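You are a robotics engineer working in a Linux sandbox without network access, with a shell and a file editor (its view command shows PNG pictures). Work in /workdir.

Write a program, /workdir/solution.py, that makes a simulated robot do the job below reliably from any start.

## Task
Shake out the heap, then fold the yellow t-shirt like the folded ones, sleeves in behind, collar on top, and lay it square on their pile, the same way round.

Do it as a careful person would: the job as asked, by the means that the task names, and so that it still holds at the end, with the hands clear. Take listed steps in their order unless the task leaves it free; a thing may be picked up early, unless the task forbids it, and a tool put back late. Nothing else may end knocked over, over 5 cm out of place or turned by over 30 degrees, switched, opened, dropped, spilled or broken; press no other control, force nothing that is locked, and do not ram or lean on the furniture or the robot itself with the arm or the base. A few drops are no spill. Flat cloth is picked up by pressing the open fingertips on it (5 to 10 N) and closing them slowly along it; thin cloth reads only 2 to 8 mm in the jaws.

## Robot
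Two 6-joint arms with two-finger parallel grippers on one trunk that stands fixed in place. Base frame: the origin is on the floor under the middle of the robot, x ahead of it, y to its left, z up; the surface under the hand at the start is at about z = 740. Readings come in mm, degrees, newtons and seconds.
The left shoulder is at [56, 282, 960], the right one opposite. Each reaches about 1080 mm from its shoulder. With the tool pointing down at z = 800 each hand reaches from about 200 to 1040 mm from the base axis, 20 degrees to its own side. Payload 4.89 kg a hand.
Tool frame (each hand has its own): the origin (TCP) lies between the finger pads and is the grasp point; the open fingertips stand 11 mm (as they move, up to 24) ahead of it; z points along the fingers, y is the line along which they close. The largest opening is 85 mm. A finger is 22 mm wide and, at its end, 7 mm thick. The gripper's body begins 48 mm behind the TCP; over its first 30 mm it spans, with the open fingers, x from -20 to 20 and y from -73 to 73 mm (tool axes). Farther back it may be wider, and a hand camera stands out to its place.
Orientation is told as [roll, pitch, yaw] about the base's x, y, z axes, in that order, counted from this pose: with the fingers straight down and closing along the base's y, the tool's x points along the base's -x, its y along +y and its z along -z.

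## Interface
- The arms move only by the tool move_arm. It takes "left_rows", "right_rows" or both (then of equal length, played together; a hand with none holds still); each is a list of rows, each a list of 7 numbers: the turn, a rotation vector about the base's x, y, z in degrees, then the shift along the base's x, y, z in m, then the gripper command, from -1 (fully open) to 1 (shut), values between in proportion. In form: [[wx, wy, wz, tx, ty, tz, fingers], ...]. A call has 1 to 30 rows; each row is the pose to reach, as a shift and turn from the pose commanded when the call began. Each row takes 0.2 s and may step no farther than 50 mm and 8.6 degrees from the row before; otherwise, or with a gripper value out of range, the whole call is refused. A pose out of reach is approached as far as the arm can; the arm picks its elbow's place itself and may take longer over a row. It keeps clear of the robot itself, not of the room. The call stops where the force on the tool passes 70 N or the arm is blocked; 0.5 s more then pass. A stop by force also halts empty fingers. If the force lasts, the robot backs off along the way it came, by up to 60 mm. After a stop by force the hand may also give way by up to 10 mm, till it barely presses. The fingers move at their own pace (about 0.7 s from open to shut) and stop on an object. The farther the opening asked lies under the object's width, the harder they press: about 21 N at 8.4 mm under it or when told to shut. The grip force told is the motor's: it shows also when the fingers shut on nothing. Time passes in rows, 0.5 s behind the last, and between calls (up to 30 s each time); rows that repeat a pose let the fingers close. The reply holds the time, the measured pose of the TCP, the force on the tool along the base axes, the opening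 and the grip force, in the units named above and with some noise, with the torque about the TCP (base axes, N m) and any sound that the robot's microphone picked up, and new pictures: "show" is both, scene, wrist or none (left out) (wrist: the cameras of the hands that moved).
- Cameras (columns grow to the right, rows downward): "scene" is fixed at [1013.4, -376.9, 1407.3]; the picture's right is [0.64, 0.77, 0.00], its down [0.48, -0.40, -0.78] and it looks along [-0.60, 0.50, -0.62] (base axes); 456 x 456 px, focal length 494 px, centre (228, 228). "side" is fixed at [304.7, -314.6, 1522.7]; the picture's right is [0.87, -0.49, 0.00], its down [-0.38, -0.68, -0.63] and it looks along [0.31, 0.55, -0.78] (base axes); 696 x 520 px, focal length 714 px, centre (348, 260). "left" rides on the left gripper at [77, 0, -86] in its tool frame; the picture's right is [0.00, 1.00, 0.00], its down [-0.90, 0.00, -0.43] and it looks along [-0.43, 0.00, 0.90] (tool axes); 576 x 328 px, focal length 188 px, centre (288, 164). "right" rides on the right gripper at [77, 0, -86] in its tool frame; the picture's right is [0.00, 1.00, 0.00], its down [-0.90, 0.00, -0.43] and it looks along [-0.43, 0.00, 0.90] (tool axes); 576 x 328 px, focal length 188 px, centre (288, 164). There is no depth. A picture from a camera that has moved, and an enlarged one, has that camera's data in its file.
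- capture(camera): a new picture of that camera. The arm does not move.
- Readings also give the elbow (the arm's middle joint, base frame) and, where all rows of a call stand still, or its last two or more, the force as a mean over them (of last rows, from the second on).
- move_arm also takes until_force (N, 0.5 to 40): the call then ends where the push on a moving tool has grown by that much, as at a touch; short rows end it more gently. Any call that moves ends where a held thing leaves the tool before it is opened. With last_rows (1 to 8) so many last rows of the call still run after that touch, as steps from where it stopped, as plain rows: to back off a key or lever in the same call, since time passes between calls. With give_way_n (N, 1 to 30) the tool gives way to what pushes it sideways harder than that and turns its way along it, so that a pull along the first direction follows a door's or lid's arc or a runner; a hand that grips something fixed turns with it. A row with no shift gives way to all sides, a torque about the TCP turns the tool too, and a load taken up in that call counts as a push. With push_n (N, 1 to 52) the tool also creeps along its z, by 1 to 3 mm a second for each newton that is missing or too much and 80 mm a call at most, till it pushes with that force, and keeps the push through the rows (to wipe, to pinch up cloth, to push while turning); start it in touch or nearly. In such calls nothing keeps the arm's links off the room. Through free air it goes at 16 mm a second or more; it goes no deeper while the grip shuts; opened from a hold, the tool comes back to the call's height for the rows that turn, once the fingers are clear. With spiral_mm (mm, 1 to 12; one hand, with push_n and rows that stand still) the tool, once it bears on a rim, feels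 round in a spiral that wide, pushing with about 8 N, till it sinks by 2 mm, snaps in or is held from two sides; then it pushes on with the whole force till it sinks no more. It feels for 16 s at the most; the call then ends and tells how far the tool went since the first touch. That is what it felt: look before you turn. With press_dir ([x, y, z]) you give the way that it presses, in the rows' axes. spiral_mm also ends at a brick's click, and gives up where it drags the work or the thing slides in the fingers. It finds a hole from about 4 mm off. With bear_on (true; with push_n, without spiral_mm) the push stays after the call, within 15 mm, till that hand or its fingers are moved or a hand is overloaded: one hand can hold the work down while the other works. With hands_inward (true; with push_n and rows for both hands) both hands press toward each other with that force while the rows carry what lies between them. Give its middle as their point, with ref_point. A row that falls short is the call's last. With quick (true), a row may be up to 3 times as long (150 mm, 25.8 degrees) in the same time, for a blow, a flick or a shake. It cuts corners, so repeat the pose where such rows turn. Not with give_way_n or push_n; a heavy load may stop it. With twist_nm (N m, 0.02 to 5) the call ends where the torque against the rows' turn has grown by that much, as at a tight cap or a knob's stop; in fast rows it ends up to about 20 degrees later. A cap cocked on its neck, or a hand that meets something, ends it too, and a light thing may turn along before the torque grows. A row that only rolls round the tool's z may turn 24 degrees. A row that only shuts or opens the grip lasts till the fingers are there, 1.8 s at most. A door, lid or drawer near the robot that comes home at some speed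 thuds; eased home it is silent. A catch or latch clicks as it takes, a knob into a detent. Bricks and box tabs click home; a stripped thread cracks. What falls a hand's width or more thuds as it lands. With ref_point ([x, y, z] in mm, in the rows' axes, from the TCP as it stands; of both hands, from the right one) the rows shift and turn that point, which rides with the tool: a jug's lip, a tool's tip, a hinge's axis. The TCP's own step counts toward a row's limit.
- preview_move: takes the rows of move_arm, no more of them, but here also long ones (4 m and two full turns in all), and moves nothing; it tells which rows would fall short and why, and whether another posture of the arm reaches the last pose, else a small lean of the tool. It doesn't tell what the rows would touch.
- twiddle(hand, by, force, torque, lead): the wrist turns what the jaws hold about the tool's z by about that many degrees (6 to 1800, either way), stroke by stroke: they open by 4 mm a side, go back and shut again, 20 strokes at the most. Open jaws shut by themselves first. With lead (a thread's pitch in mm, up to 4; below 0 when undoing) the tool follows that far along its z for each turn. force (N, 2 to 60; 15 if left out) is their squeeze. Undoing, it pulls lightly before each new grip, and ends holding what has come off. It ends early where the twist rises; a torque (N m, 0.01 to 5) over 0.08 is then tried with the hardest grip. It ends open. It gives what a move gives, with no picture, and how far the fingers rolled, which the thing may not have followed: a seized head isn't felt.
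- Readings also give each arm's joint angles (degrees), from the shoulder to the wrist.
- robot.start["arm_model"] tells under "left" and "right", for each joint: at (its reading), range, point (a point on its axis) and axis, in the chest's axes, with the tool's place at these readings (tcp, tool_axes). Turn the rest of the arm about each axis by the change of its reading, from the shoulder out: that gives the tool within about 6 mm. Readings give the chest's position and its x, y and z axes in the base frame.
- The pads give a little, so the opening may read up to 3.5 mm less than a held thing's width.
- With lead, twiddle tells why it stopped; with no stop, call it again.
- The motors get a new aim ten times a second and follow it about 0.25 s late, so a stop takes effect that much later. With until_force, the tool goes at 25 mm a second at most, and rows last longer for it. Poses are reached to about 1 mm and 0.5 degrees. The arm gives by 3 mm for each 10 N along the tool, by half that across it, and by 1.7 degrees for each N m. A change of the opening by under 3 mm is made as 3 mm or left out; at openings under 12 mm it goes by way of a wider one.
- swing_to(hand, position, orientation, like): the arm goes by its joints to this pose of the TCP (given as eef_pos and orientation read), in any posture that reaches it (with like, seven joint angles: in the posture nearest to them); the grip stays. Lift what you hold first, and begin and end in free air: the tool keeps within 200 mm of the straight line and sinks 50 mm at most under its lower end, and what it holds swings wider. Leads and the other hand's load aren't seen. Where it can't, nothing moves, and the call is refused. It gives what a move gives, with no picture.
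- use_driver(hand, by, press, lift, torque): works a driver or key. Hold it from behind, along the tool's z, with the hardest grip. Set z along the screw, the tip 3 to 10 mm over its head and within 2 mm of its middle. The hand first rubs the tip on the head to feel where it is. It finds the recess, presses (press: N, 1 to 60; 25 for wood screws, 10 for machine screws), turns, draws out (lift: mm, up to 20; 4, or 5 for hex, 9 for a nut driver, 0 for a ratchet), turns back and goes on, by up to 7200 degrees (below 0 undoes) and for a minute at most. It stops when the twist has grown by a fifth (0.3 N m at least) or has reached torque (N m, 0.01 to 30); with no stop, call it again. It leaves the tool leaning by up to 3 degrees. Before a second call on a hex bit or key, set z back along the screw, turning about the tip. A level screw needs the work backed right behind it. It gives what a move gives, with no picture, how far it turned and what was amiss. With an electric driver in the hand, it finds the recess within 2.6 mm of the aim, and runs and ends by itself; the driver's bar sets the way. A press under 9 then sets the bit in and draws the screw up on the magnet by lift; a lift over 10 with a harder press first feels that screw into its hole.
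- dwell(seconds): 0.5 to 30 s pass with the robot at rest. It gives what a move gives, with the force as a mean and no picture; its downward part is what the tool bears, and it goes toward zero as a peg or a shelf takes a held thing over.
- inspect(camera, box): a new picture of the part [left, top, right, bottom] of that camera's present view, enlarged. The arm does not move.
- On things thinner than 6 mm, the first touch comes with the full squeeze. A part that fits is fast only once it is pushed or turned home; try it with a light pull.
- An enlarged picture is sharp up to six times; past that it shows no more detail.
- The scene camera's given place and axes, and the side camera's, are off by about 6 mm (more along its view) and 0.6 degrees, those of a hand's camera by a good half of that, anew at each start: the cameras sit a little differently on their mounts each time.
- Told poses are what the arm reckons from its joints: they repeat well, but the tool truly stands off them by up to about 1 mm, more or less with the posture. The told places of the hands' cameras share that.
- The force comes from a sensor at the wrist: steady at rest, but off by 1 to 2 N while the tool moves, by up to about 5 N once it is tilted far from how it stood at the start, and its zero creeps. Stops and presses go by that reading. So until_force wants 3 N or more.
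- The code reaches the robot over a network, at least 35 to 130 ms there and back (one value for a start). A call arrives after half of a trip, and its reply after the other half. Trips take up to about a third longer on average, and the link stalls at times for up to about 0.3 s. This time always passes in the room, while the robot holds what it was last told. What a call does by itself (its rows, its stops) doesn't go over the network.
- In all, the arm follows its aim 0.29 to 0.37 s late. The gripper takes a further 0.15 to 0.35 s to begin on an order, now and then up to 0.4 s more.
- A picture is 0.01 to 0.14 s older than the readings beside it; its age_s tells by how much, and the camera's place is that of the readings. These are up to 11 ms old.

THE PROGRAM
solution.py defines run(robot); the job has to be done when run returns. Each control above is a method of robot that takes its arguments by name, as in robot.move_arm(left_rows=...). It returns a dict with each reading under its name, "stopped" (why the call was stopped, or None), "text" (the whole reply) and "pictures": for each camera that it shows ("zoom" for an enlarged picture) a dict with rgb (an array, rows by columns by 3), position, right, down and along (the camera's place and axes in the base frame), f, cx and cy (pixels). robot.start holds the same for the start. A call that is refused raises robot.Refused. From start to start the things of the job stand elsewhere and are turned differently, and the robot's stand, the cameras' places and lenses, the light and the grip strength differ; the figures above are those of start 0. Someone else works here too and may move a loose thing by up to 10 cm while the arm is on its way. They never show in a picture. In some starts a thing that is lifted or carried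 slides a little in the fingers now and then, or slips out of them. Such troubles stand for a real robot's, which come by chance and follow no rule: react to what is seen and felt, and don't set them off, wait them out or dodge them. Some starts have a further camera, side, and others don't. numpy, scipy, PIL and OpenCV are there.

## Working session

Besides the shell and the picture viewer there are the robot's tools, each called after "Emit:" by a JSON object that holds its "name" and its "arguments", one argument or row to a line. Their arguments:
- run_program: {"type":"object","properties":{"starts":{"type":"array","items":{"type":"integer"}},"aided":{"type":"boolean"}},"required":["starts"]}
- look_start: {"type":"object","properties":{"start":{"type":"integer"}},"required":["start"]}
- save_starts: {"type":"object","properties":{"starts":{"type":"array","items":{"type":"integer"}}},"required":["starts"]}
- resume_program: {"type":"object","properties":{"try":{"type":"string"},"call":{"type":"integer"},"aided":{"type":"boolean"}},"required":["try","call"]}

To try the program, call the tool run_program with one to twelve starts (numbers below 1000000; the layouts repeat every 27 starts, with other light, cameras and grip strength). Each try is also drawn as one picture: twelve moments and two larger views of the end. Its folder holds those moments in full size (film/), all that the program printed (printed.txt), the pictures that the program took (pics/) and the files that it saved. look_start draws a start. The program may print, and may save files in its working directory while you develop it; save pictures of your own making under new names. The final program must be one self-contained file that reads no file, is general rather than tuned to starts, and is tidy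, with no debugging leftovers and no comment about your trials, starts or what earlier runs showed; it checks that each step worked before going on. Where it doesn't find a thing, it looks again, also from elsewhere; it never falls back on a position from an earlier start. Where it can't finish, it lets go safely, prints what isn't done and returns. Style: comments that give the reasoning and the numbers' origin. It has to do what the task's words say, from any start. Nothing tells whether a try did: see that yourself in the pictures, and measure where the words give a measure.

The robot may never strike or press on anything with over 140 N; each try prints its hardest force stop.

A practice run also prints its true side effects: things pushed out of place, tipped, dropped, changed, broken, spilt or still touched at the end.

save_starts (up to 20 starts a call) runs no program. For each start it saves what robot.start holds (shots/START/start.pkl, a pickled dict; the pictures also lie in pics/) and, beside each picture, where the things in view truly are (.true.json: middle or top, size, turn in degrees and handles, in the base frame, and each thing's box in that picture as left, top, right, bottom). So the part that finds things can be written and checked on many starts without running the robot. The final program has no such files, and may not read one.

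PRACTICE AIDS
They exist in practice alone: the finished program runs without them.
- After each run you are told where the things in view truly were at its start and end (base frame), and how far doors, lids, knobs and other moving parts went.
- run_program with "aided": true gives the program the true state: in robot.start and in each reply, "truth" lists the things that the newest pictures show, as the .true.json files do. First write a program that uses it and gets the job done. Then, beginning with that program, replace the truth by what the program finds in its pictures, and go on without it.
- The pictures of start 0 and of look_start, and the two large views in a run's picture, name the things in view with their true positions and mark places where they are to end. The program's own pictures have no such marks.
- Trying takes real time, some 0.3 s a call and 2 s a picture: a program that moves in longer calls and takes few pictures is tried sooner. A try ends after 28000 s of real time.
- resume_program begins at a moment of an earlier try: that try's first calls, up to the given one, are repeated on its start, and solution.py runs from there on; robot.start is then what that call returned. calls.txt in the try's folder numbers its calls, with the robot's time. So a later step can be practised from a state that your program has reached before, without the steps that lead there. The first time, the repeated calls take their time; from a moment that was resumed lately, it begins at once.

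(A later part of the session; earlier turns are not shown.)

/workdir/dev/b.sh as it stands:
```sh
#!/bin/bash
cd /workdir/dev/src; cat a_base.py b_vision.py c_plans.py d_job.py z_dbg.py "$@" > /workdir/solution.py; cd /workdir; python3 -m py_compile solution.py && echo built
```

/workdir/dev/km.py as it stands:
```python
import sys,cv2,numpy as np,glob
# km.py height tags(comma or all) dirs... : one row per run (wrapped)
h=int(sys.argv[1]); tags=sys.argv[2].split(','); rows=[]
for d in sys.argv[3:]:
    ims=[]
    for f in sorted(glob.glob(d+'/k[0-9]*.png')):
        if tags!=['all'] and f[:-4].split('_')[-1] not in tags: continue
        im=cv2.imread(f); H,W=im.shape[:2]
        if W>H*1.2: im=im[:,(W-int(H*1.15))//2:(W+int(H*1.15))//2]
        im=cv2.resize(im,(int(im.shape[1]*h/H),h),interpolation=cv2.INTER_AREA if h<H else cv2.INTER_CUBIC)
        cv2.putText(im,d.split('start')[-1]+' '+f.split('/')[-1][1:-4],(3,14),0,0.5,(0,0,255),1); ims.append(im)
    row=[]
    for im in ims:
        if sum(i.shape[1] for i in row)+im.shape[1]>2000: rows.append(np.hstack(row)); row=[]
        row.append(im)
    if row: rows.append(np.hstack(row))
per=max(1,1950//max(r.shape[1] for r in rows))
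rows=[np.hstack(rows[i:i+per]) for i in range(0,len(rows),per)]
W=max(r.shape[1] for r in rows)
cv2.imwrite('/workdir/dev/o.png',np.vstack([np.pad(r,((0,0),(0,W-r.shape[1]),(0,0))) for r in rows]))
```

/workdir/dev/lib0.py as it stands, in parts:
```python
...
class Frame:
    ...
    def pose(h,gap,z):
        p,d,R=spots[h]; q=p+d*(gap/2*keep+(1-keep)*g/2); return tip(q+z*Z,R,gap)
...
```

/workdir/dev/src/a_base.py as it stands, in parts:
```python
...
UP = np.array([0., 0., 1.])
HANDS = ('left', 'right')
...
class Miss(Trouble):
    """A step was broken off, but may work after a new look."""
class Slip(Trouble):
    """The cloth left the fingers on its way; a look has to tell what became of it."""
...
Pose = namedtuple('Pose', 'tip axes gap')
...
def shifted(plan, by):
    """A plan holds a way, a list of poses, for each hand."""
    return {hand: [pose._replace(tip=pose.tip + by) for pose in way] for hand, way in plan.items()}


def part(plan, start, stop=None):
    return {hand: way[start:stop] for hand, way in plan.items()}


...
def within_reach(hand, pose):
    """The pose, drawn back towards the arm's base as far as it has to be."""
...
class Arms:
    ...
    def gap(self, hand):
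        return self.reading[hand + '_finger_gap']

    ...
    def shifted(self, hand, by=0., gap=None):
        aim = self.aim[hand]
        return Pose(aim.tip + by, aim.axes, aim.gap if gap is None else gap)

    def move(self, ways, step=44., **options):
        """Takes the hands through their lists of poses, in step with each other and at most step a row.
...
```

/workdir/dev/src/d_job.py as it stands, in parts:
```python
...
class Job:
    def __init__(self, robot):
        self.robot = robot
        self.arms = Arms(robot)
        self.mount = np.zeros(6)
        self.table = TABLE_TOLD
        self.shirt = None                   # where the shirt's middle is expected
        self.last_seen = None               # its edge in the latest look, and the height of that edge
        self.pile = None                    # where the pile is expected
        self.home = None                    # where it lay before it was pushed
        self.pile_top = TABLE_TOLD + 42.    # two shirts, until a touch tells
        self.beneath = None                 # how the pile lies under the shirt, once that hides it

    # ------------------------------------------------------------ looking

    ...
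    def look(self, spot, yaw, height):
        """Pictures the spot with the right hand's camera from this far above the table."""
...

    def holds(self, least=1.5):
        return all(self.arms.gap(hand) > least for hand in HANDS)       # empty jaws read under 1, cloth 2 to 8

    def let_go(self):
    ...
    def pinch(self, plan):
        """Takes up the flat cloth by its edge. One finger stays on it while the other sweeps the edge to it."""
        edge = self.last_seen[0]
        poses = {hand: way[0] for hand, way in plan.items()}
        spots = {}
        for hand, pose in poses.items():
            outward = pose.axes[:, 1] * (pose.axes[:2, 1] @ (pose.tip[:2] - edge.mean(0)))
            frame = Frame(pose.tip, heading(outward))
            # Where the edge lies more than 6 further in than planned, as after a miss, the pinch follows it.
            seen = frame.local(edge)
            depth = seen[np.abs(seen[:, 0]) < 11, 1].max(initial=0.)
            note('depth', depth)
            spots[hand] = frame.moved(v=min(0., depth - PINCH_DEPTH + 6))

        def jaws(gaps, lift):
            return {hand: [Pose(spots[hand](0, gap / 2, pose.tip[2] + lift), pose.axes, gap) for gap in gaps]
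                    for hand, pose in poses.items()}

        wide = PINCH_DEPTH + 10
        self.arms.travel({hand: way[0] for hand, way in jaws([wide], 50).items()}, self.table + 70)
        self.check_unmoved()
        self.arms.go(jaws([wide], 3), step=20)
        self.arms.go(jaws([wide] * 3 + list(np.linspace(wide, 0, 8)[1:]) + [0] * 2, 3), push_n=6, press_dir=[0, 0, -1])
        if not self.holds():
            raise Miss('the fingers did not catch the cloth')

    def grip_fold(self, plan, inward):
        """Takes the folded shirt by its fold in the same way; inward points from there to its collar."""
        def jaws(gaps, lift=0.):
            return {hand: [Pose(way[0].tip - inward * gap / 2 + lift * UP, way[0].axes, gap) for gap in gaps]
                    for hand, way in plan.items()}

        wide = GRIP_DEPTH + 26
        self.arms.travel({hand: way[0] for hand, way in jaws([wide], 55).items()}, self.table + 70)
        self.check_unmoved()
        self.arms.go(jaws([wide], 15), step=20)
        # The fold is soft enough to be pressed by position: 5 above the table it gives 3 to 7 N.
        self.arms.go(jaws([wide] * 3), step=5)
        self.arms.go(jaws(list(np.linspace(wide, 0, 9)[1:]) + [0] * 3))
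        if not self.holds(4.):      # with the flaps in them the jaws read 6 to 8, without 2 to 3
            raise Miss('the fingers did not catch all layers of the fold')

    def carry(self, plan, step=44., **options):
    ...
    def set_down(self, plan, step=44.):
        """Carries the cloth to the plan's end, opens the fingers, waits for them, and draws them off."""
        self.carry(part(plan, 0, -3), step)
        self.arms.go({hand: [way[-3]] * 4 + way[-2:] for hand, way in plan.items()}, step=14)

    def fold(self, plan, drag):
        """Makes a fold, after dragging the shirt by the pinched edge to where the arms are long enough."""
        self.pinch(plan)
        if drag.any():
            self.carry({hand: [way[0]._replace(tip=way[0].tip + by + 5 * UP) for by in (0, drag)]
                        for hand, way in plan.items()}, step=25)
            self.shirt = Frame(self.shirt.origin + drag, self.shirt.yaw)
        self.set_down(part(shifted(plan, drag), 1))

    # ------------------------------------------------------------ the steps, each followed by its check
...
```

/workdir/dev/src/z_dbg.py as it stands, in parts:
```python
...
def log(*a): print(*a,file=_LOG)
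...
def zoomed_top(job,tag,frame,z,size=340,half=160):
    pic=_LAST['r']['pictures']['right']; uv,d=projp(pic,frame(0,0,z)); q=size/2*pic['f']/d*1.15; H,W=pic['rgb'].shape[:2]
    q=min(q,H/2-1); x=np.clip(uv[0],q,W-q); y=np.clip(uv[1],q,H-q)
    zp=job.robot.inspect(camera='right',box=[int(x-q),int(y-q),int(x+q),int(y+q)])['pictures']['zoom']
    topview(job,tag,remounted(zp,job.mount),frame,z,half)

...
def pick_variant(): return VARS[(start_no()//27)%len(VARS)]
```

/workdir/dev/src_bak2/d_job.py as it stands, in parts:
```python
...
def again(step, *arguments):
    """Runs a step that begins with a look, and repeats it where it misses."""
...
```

View /workdir/dev/o.png

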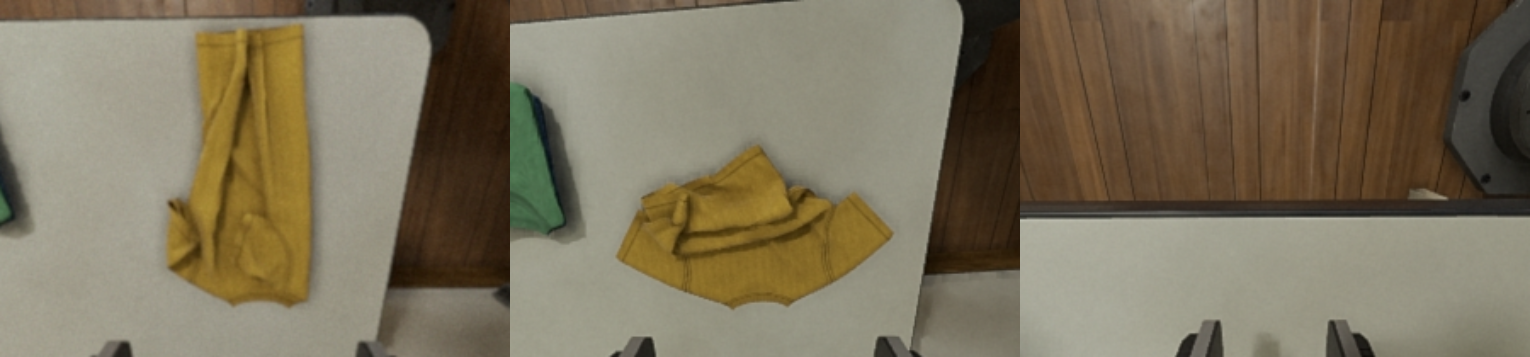

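```bash
cd /workdir; cp -r dev/src dev/src_bak5; python3 - <<'E'
p='dev/src/d_job.py'
s=open(p).read()
s=s.replace("""        self.beneath = None                 # how the pile lies under the shirt, once that hides it
""","""        self.beneath = None                 # how the pile lies under the shirt, once that hides it
        self.way_out = None                 # the plan by which the cloth in the fingers left the table
""")
s=s.replace("""    def holds(self, least=1.5):
        return all(self.arms.gap(hand) > least for hand in HANDS)       # empty jaws read under 1, cloth 2 to 8
""","""    def holds(self, hands=HANDS, least=1.5):
        return all(self.arms.gap(hand) > least for hand in hands)       # empty jaws read under 1, cloth 2 to 8
""")
s=s.replace("""        if not self.holds():
            raise Miss('the fingers did not catch the cloth')
""","""        if not self.holds():
            raise Miss('the fingers did not catch the cloth')
        self.way_out = plan
""")
s=s.replace("""        if not self.holds(4.):      # with the flaps in them the jaws read 6 to 8, without 2 to 3
            raise Miss('the fingers did not catch all layers of the fold')
""","""        if not self.holds(least=4.):        # with the flaps in them the jaws read 6 to 8, without 2 to 3
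            raise Miss('the fingers did not catch all layers of the fold')
        self.way_out = plan

    def take_back(self):
        \"\"\"After a slip, a hand that still holds goes back the way it came, which draws the cloth flat again.\"\"\"
        ways = {}
        for hand, way in self.way_out.items():
            reached = np.argmin([np.linalg.norm(pose.tip - self.arms.aim[hand].tip) for pose in way])
            # An empty one goes along, but above the cloth.
            above = 8. if self.holds([hand]) else 70.
            ways[hand] = [within_reach(hand, Pose(pose.tip + above * UP, pose.axes, 0.)) for pose in way[reached::-1]]
        self.arms.move(ways, step=30)
""")
s=s.replace("""        if not self.holds():
            raise Slip(""","""        if not self.holds():
            self.take_back()
            raise Slip(""")
s=s.replace("""        self.set_down(part(shifted(plan, drag), 1))
""","""            self.way_out = shifted(plan, drag)
        self.set_down(part(self.way_out, 1))
""")
open(p,'w').write(s)
E
sed -n '/def let_go/,/def pinch/p;/def fold(self/,/----/p' dev/src/d_job.py
cat > dev/src/t17.py <<'E'
import sys
VARS=[dict(w='fold_right',h='left',p=.3),dict(w='fold_left',h='right',p=.3),dict(w='fold_left',h='left',p=.6),dict(w='fold_hem',h='left',p=.35),dict(w='shake_out',h='left',p=.5),dict(w='fold_right',h='right',p=.6)]
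ONCE={'n':0}
_c=Job.carry
def _carry(self,plan,step=44.,**o):
    n=len(plan['left']); V=pick_variant()
    if n>4 and not ONCE['n'] and V['w'] in [sys._getframe(k).f_code.co_name for k in (1,2,3)]:
        ONCE['n']=1; log('# FAULT',V); k=max(1,int(n*V['p'])); h=V['h']; a=self.arms
        _c(self,part(plan,0,k),step,**o)
        a.move({h:[a.shifted(h,0.,30.)]*5+[a.shifted(h,40*UP,30.)]+[a.shifted(h,40*UP,0.)]*5})
        return _c(self,{x:[a.aim[x]] for x in HANDS})
    return _c(self,plan,step,**o)
Job.carry=_carry
_l=Job.let_go
def _let_go(self):
    _l(self)
    if ONCE['n']==1:
        ONCE['n']=2; self.look(self.shirt.origin,0.,540); zoomed_top(self,'after',self.shirt,742,640,300)
Job.let_go=_let_go
E
dev/b.sh t17.py
```

```text
    def let_go(self):
        """Lowers what the hands hold till it bears, opens them there, and lifts them off."""
        arms = self.arms
        shut = [hand for hand in HANDS if arms.aim[hand].gap < 10]
        drop = min([arms.aim[hand].tip[2] - self.table - 25 for hand in shut], default=0.)
        if drop > 0:
            arms.move({hand: [arms.shifted(hand, -drop * UP)] for hand in shut}, step=10, until_force=6)
        arms.move({hand: [arms.shifted(hand, 3 * UP, max(arms.aim[hand].gap, 30.))] * 4
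                   + [arms.shifted(hand, max(0., self.table + 150 - arms.aim[hand].tip[2]) * UP, OPEN)]
                   for hand in HANDS}, step=15)

    def pinch(self, plan):
    def fold(self, plan, drag):
        """Makes a fold, after dragging the shirt by the pinched edge to where the arms are long enough."""
        self.pinch(plan)
        if drag.any():
            self.carry({hand: [way[0]._replace(tip=way[0].tip + by + 5 * UP) for by in (0, drag)]
                        for hand, way in plan.items()}, step=25)
            self.shirt = Frame(self.shirt.origin + drag, self.shirt.yaw)
            self.way_out = shifted(plan, drag)
        self.set_down(part(self.way_out, 1))

    # ------------------------------------------------------------ the steps, each followed by its check
built
```

Emit:
{"name": "run_program", "arguments": {
  "starts": [167,195,219,250,279,301],
  "aided": true
}}

```text
start 167: the program ran to its end; ended at 246 s after 124 calls; force stops 0; side effects: none; picture: runs/064_start167/film.png
truly, at the start (base frame, mm): yellow t-shirt middle [631.0, 20.0, 742.0], its own corners (two of the hem, then the upper outer ends) [[607.0, -264.0, 742.0], [354.0, -48.0, 742.0], [513.0, 271.0, 743.0], [897.0, -57.0, 743.0]], the middle of its top edge [762.0, 174.0, 742.0], 100% lying open; folded green t-shirt middle [876.0, -352.0, 771.0], turned -45.0 degrees; folded blue t-shirt middle [890.0, -350.0, 750.0], turned -47.0 degrees
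truly, at the end (base frame, mm): yellow t-shirt middle [862.0, -363.0, 796.0], its own corners (two of the hem, then the upper outer ends) [[881.0, -287.0, 783.0], [946.0, -338.0, 794.0], [873.0, -301.0, 804.0], [916.0, -363.0, 794.0]], the middle of its top edge [952.0, -286.0, 783.0], 28% lying open; folded green t-shirt middle [869.0, -353.0, 771.0], turned -47.0 degrees; folded blue t-shirt middle [881.0, -351.0, 750.0], turned -47.0 degrees
Looking again: the cloth slipped out of the fingers
Measured: the shirt lies within 7 mm of the edges of the pile, 7 mm of its size and 0 degrees of its direction, and sticks out by 3 mm
Done: the shirt lies folded on the pile.

start 195: the program ran to its end; ended at 114 s after 61 calls; force stops 0; side effects: none; picture: runs/064_start195/film.png
truly, at the start (base frame, mm): yellow t-shirt middle [656.0, -30.0, 742.0], its own corners (two of the hem, then the upper outer ends) [[606.0, -311.0, 742.0], [374.0, -73.0, 742.0], [562.0, 230.0, 743.0], [914.0, -131.0, 743.0]], the middle of its top edge [801.0, 111.0, 742.0], 100% lying open
truly, at the end (base frame, mm): yellow t-shirt middle [572.0, 39.0, 742.0], its own corners (two of the hem, then the upper outer ends) [[518.0, -231.0, 748.0], [309.0, -20.0, 742.0], [505.0, 265.0, 693.0], [829.0, -60.0, 742.0]], the middle of its top edge [714.0, 181.0, 742.0], 100% lying open
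Looking again: the cloth slipped out of the fingers
Looking again: the fingers did not catch the cloth
Looking again: the fingers did not catch the cloth
Stopped: it did not work in 3 tries
Not done: folding its left side in, folding its right side in, folding its hem up, laying it neatly on the pile

start 219: the program ran to its end; ended at 250 s after 123 calls; force stops 0; side effects: none; picture: runs/064_start219/film.png
truly, at the start (base frame, mm): yellow t-shirt middle [643.0, 23.0, 742.0], its own corners (two of the hem, then the upper outer ends) [[591.0, -257.0, 742.0], [361.0, -16.0, 742.0], [552.0, 285.0, 743.0], [900.0, -80.0, 743.0]], the middle of its top edge [790.0, 163.0, 742.0], 100% lying open; folded green t-shirt middle [796.0, -370.0, 771.0], turned -42.0 degrees; folded blue t-shirt middle [809.0, -365.0, 750.0], turned -44.0 degrees
truly, at the end (base frame, mm): yellow t-shirt middle [589.0, 104.0, 751.0], its own corners (two of the hem, then the upper outer ends) [[660.0, 22.0, 744.0], [727.0, 125.0, 742.0], [677.0, 207.0, 745.0], [621.0, 120.0, 763.0]], the middle of its top edge [673.0, 21.0, 742.0], 31% lying open; folded green t-shirt middle [790.0, -373.0, 771.0], turned -43.0 degrees; folded blue t-shirt middle [802.0, -367.0, 750.0], turned -44.0 degrees
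Looking again: the cloth slipped out of the fingers
Looking again: the fingers did not catch all layers of the fold
Looking again: the fingers did not catch all layers of the fold
Looking again: the fingers did not catch all layers of the fold
Stopped: it did not work in 3 tries
Not done: laying it neatly on the pile

start 250: the program ran to its end; ended at 169 s after 90 calls; force stops 0; side effects: none; picture: runs/064_start250/film.png
truly, at the start (base frame, mm): yellow t-shirt middle [627.0, -6.0, 742.0], its own corners (two of the hem, then the upper outer ends) [[588.0, -289.0, 742.0], [347.0, -59.0, 742.0], [524.0, 251.0, 743.0], [889.0, -98.0, 743.0]], the middle of its top edge [767.0, 140.0, 742.0], 100% lying open; folded green t-shirt middle [777.0, -338.0, 771.0], turned -44.0 degrees; folded blue t-shirt middle [791.0, -336.0, 750.0], turned -47.0 degrees
truly, at the end (base frame, mm): yellow t-shirt middle [541.0, 16.0, 750.0], its own corners (two of the hem, then the upper outer ends) [[437.0, -126.0, 760.0], [478.0, -6.0, 766.0], [640.0, 37.0, 752.0], [569.0, 122.0, 762.0]], the middle of its top edge [666.0, 152.0, 742.0], 43% lying open
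Looking again: the cloth slipped out of the fingers
Looking again: the cloth slipped out of the fingers
Stopped: the shirt does not lie at full length
Not done: folding its hem up, laying it neatly on the pile

start 279: the program ran to its end; ended at 79 s after 42 calls; force stops 0; side effects: none; picture: runs/064_start279/film.png
truly, at the start (base frame, mm): yellow t-shirt middle [622.0, -125.0, 742.0], its own corners (two of the hem, then the upper outer ends) [[556.0, -403.0, 742.0], [338.0, -152.0, 742.0], [543.0, 140.0, 743.0], [873.0, -241.0, 742.0]], the middle of its top edge [775.0, 7.0, 742.0], 100% lying open; folded green t-shirt middle [850.0, -467.0, 771.0], turned -51.0 degrees; folded blue t-shirt middle [867.0, -471.0, 750.0], turned -54.0 degrees
truly, at the end (base frame, mm): yellow t-shirt middle [627.0, -126.0, 744.0], its own corners (two of the hem, then the upper outer ends) [[545.0, -390.0, 742.0], [411.0, -196.0, 742.0], [550.0, 124.0, 745.0], [871.0, -240.0, 742.0]], the middle of its top edge [769.0, 8.0, 742.0], 94% lying open
Looking again: the cloth slipped out of the fingers
Looking again: the fingers did not catch the cloth
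Stopped: the shirt does not lie open
Not done: folding its left side in, folding its right side in, folding its hem up, laying it neatly on the pile

start 301: the program ran to its end; ended at 148 s after 76 calls; force stops 0; side effects: none; picture: runs/064_start301/film.png
truly, at the start (base frame, mm): yellow t-shirt middle [645.0, -82.0, 742.0], its own corners (two of the hem, then the upper outer ends) [[601.0, -364.0, 742.0], [364.0, -130.0, 742.0], [545.0, 177.0, 743.0], [905.0, -177.0, 742.0]], the middle of its top edge [787.0, 63.0, 742.0], 100% lying open; folded green t-shirt middle [807.0, -447.0, 771.0], turned -44.0 degrees; folded blue t-shirt middle [820.0, -445.0, 750.0], turned -46.0 degrees
truly, at the end (base frame, mm): yellow t-shirt middle [537.0, 16.0, 750.0], its own corners (two of the hem, then the upper outer ends) [[402.0, -115.0, 756.0], [363.0, -139.0, 762.0], [643.0, 42.0, 756.0], [605.0, 144.0, 779.0]], the middle of its top edge [685.0, 139.0, 742.0], 40% lying open
Looking again: the cloth slipped out of the fingers
Stopped: the shirt does not lie with just its left side folded in
Not done: folding its right side in, folding its hem up, laying it neatly on the pile
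```

```bash
cd /workdir; R=$(ls -d runs/064_* | sort -t t -k3 -n); grep -H FAULT runs/064_*/log.txt; python3 dev/km.py 260 after $R
```

```text
runs/064_start167/log.txt:# FAULT {'w': 'fold_right', 'h': 'left', 'p': 0.3}
runs/064_start195/log.txt:# FAULT {'w': 'fold_left', 'h': 'right', 'p': 0.3}
runs/064_start219/log.txt:# FAULT {'w': 'fold_left', 'h': 'left', 'p': 0.6}
runs/064_start250/log.txt:# FAULT {'w': 'fold_hem', 'h': 'left', 'p': 0.35}
runs/064_start279/log.txt:# FAULT {'w': 'shake_out', 'h': 'left', 'p': 0.5}
runs/064_start301/log.txt:# FAULT {'w': 'fold_right', 'h': 'right', 'p': 0.6}
```

```bash
cd /workdir; ls dev dev/src; cat dev/final.sh; wc -l dev/src/*; cat dev/src/a_base.py
```

```text
dev:
a.png
b.png
b.sh
chk.py
chk2.py
chk3.py
col.py
col2.py
e1.py
e2.py
e3.py
e4.py
e5.py
e6.py
e7.py
ev.py
final.sh
final_060.py
km.py
last.py
lay.py
lib0.py
m.py
mk.py
o.png
off1.py
off2.py
og.py
reach.py
rel.py
rv.sh
sheet.py
sheet0.png
sheet1.png
sheet2.png
sheet23.png
sheet3.png
sm.sh
src
src_bak1
src_bak2
src_bak3
src_bak4
src_bak5
st.py
st2.py
sum.sh
tv.py
tv2.py
tv3.py
tv4.py
tv5.py
tv6.py
vis.py

dev/src:
a_base.py
b_vision.py
c_job.py
c_job_old.py
c_plans.py
d_job.py
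st.py
t1.py
t10.py
t11.py
t12.py
t13.py
t14.py
t15.py
t16.py
t17.py
t2.py
t3.py
t4.py
t5.py
t6.py
t7.py
t8.py
t9.py
v.py
z_dbg.py
#!/bin/bash
# builds the final, self-contained solution.py
cd /workdir/dev/src; cat a_base.py b_vision.py c_plans.py d_job.py | grep -vE '^\s*(note|peek)\(' > /workdir/solution.py; cd /workdir; python3 -m py_compile solution.py && echo built; awk 'length>120{print FILENAME": "FNR": long"}' solution.py; python3 -m pyflakes solution.py 2>/dev/null
   226 dev/src/a_base.py
   226 dev/src/b_vision.py
   260 dev/src/c_job.py
   260 dev/src/c_job_old.py
   161 dev/src/c_plans.py
   453 dev/src/d_job.py
     2 dev/src/st.py
    16 dev/src/t1.py
    22 dev/src/t10.py
    21 dev/src/t11.py
    12 dev/src/t12.py
    12 dev/src/t13.py
    19 dev/src/t14.py
    31 dev/src/t15.py
     7 dev/src/t16.py
    19 dev/src/t17.py
    14 dev/src/t2.py
    76 dev/src/t3.py
   121 dev/src/t4.py
    52 dev/src/t5.py
    59 dev/src/t6.py
    12 dev/src/t7.py
    22 dev/src/t8.py
    19 dev/src/t9.py
     1 dev/src/v.py
   113 dev/src/z_dbg.py
  2236 total
"""Folds the yellow t-shirt and lays it on the pile of folded ones.

Lengths are mm, angles degrees, forces N. Each garment has its own frame: v runs towards its collar,
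u to the right of that.
"""
from collections import namedtuple
from itertools import chain

import cv2
import numpy as np
from scipy.optimize import least_squares
from scipy.spatial import cKDTree
from scipy.spatial.transform import Rotation

UP = np.array([0., 0., 1.])
HANDS = ('left', 'right')
OPEN = 85.              # the jaws' largest opening
TABLE_TOLD = 740.       # the height given for the top; a touch measures it


class Trouble(Exception):
    """A step did not work and cannot be put right."""


class Miss(Trouble):
    """A step was broken off, but may work after a new look."""


class Slip(Trouble):
    """The cloth left the fingers on its way; a look has to tell what became of it."""


# ---------------------------------------------------------------- geometry

def wrap(angle):
    return (angle + 180.) % 360. - 180.


def turn(axis, angle):
    return Rotation.from_rotvec(np.radians(angle) * np.asarray(axis) / np.linalg.norm(axis)).as_matrix()


def down(yaw):
    """Tool axes with the fingers down. They close across the heading yaw; the camera trails behind."""
    return turn(UP, yaw) @ np.diag([-1., 1., -1.])


def heading(vector):
    return np.degrees(np.arctan2(vector[1], vector[0]))


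class Frame:
    """A place on the table, with v along the heading yaw."""

    def __init__(self, origin, yaw):
        self.origin = np.array([origin[0], origin[1], 0.])
        self.yaw = wrap(yaw)
        self.v = turn(UP, yaw)[:, 0]
        self.u = np.cross(self.v, UP)

    def __call__(self, u, v, z=0.):
        return self.origin + u * self.u + v * self.v + z * UP

    def local(self, points):
        return (np.asarray(points)[..., :2] - self.origin[:2]) @ np.stack([self.u[:2], self.v[:2]], 1)

    def world(self, points):
        return self.origin[:2] + np.asarray(points) @ np.stack([self.u[:2], self.v[:2]])

    def moved(self, u=0., v=0., yaw=0.):
        return Frame(self(u, v), self.yaw + yaw)


# ---------------------------------------------------------------- arms

# tip is the point midway between the fingertips, since it is they that meet the table and the cloth.
Pose = namedtuple('Pose', 'tip axes gap')

# From the arm model: each arm turns about an upright axis here, and its wrist lies 134 mm inboard of it.
ARM_BASE = {'left': np.array([60., 420., 960.]), 'right': np.array([60., -420., 960.])}
WRIST_ASIDE = {'left': -134., 'right': 134.}
ARM_LENGTH = 803.       # upper arm and forearm make 817; the rest keeps the elbow from locking


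def overhang(gap):
    """How far the fingertips stand ahead of the TCP: 11 when open, 24 when shut, on links 57 long."""
    return np.sqrt(57.15 ** 2 - (gap / 2 - 5) ** 2) - 32.9


def tcp(pose):
    return pose.tip - overhang(pose.gap) * pose.axes[:, 2]


def shortfall(hand, pose):
    """By how much the arm is too short for the pose; below zero it reaches."""
    along = pose.axes[:, 2]
    wrist = tcp(pose) - 242. * along - ARM_BASE[hand]       # the last two axes cross 242 behind the TCP
    swing = np.radians(heading(wrist)) - np.arcsin(WRIST_ASIDE[hand] / max(np.hypot(*wrist[:2]), 135.))
    ahead = np.array([np.cos(swing), np.sin(swing), 0.])
    link = np.cross(along, np.cross(UP, ahead))
    forearm_end = wrist - 100. * link / np.linalg.norm(link)    # and the forearm ends 100 from there
    return np.hypot(forearm_end @ ahead, forearm_end[2]) - ARM_LENGTH


def shifted(plan, by):
    """A plan holds a way, a list of poses, for each hand."""
    return {hand: [pose._replace(tip=pose.tip + by) for pose in way] for hand, way in plan.items()}


def part(plan, start, stop=None):
    return {hand: way[start:stop] for hand, way in plan.items()}


def worst_shortfall(plan):
    return max(shortfall(hand, pose) for hand, way in plan.items() for pose in way)


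def least_shift(plans, direction, limit):
    """How far the plans have to be shifted so that all of them are within reach, or as nearly as can be."""
    return min(np.arange(0., limit + 1, 5.),
               key=lambda far: max(0., *(worst_shortfall(shifted(plan, far * direction)) for plan in plans)))


def within_reach(hand, pose):
    """The pose, drawn back towards the arm's base as far as it has to be."""
    inward = Frame(pose.tip, heading(ARM_BASE[hand] - pose.tip)).v
    for _ in range(100):
        if shortfall(hand, pose) <= 0:
            break
        pose = pose._replace(tip=pose.tip + 5 * inward)
    return pose


class Arms:
    """Plays paths of poses as rows, and keeps track of the commanded pose that rows count from."""

    def __init__(self, robot):
        self.robot = robot
        self.reading = robot.start
        self.aim = {}
        for hand in HANDS:
            holding = self.reading[hand + '_finger_force'] > 2
            self.aim[hand] = self.measured(hand, 0. if holding else min(self.gap(hand), OPEN))

    def gap(self, hand):
        return self.reading[hand + '_finger_gap']

    def force(self, hand):
        return np.array(self.reading[hand + '_ft_force'])

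    def measured(self, hand, gap=None):
        gap = self.aim[hand].gap if gap is None else gap
        axes = Rotation.from_euler('xyz', self.reading[hand + '_orientation'], degrees=True).as_matrix() @ down(0)
        return Pose(np.array(self.reading[hand + '_eef_pos']) + overhang(gap) * axes[:, 2], axes, gap)

    def shifted(self, hand, by=0., gap=None):
        aim = self.aim[hand]
        return Pose(aim.tip + by, aim.axes, aim.gap if gap is None else gap)

    def move(self, ways, step=44., **options):
        """Takes the hands through their lists of poses, in step with each other and at most step a row.

        Returns whether they got to the end.
        """
        at = {hand: self.aim[hand] for hand in ways}
        rows = []
        for index in range(max(len(way) for way in ways.values())):
            to = {hand: way[min(index, len(way) - 1)] for hand, way in ways.items()}
            turns = {hand: Rotation.from_matrix(to[hand].axes @ at[hand].axes.T).as_rotvec() for hand in ways}
            count = max(max(np.linalg.norm(to[hand].tip - at[hand].tip) / step,
                            np.linalg.norm(tcp(to[hand]) - tcp(at[hand])) / max(step, 47.),
                            np.degrees(np.linalg.norm(turns[hand])) / 8.4, 1.) for hand in ways)
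            for done in np.linspace(0, 1, int(np.ceil(count - 1e-6)) + 1)[1:]:
                rows.append({hand: Pose(at[hand].tip + done * (to[hand].tip - at[hand].tip),
                                        Rotation.from_rotvec(done * turns[hand]).as_matrix() @ at[hand].axes,
                                        at[hand].gap + done * (to[hand].gap - at[hand].gap)) for hand in ways})
            at = to
        return all(self._play(rows[first:first + 30], options) for first in range(0, len(rows), 30))

    def _play(self, rows, options):
        call = {}
        for hand in rows[0]:
            aim = self.aim[hand]
            call[hand + '_rows'] = [
                [*Rotation.from_matrix(row[hand].axes @ aim.axes.T).as_rotvec(degrees=True).tolist(),
                 *((tcp(row[hand]) - tcp(aim)) / 1000).tolist(),
                 float(np.clip(1 - 2 * row[hand].gap / OPEN, -1, 1))] for row in rows]
        self.reading = self.robot.move_arm(**call, **options)
        arrived = not self.reading['stopped']
        for hand, goal in rows[-1].items():
            here = self.measured(hand, goal.gap)
            miss = np.linalg.norm(here.tip - goal.tip)
            if 'push_n' not in options and miss > 8:
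                arrived = False
            # After a stop or a push the commanded pose is where the tool got to. High above the table
            # nothing bends the arm, so the reading also clears what error has gathered in the aim.
            free = here.tip[2] > TABLE_TOLD + 150
            self.aim[hand] = here if free or not arrived or 'push_n' in options else goal
        return arrived

    def go(self, ways, step=44., **options):
        if not self.move(ways, step, **options):
            raise Trouble('an arm did not get where it was sent: %s' % (self.reading['stopped'] or 'out of reach'))

    def travel(self, goals, height):
        """Moves the hands to their goals through free air, at this height or above."""
        ways = {}
        for hand, goal in goals.items():
            aim = self.aim[hand]
            level = max(height, min(aim.tip[2], goal.tip[2]))
            start, end = (np.r_[tip[:2], max(tip[2], level)] for tip in (aim.tip, goal.tip))
            # The last joint has its ends behind the hand, so a wide turn goes by way of the heading ahead.
            yaws = [heading(np.cross(axes[:, 1], UP)) for axes in (aim.axes, goal.axes)]
            halfway = Rotation.from_matrix([aim.axes, goal.axes]).mean().as_matrix()
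            if abs(yaws[0] - yaws[1]) > 120:
                halfway = down(np.mean(yaws))
            way = [Pose(start, aim.axes, aim.gap), Pose((start + end) / 2, halfway, goal.gap),
                   Pose(end, goal.axes, goal.gap)]
            ways[hand] = [within_reach(hand, pose) for pose in way] + [goal]
        self.go(ways)

    def touch(self, hand, depth, force=4.):
        """Lowers the hand by at most depth till it bears on something; returns the fingertips' height."""
        if self.move({hand: [self.shifted(hand, -depth * UP)]}, step=4., until_force=force):
            raise Trouble('the fingers met nothing where a surface was expected')
        return self.aim[hand].tip[2]
```

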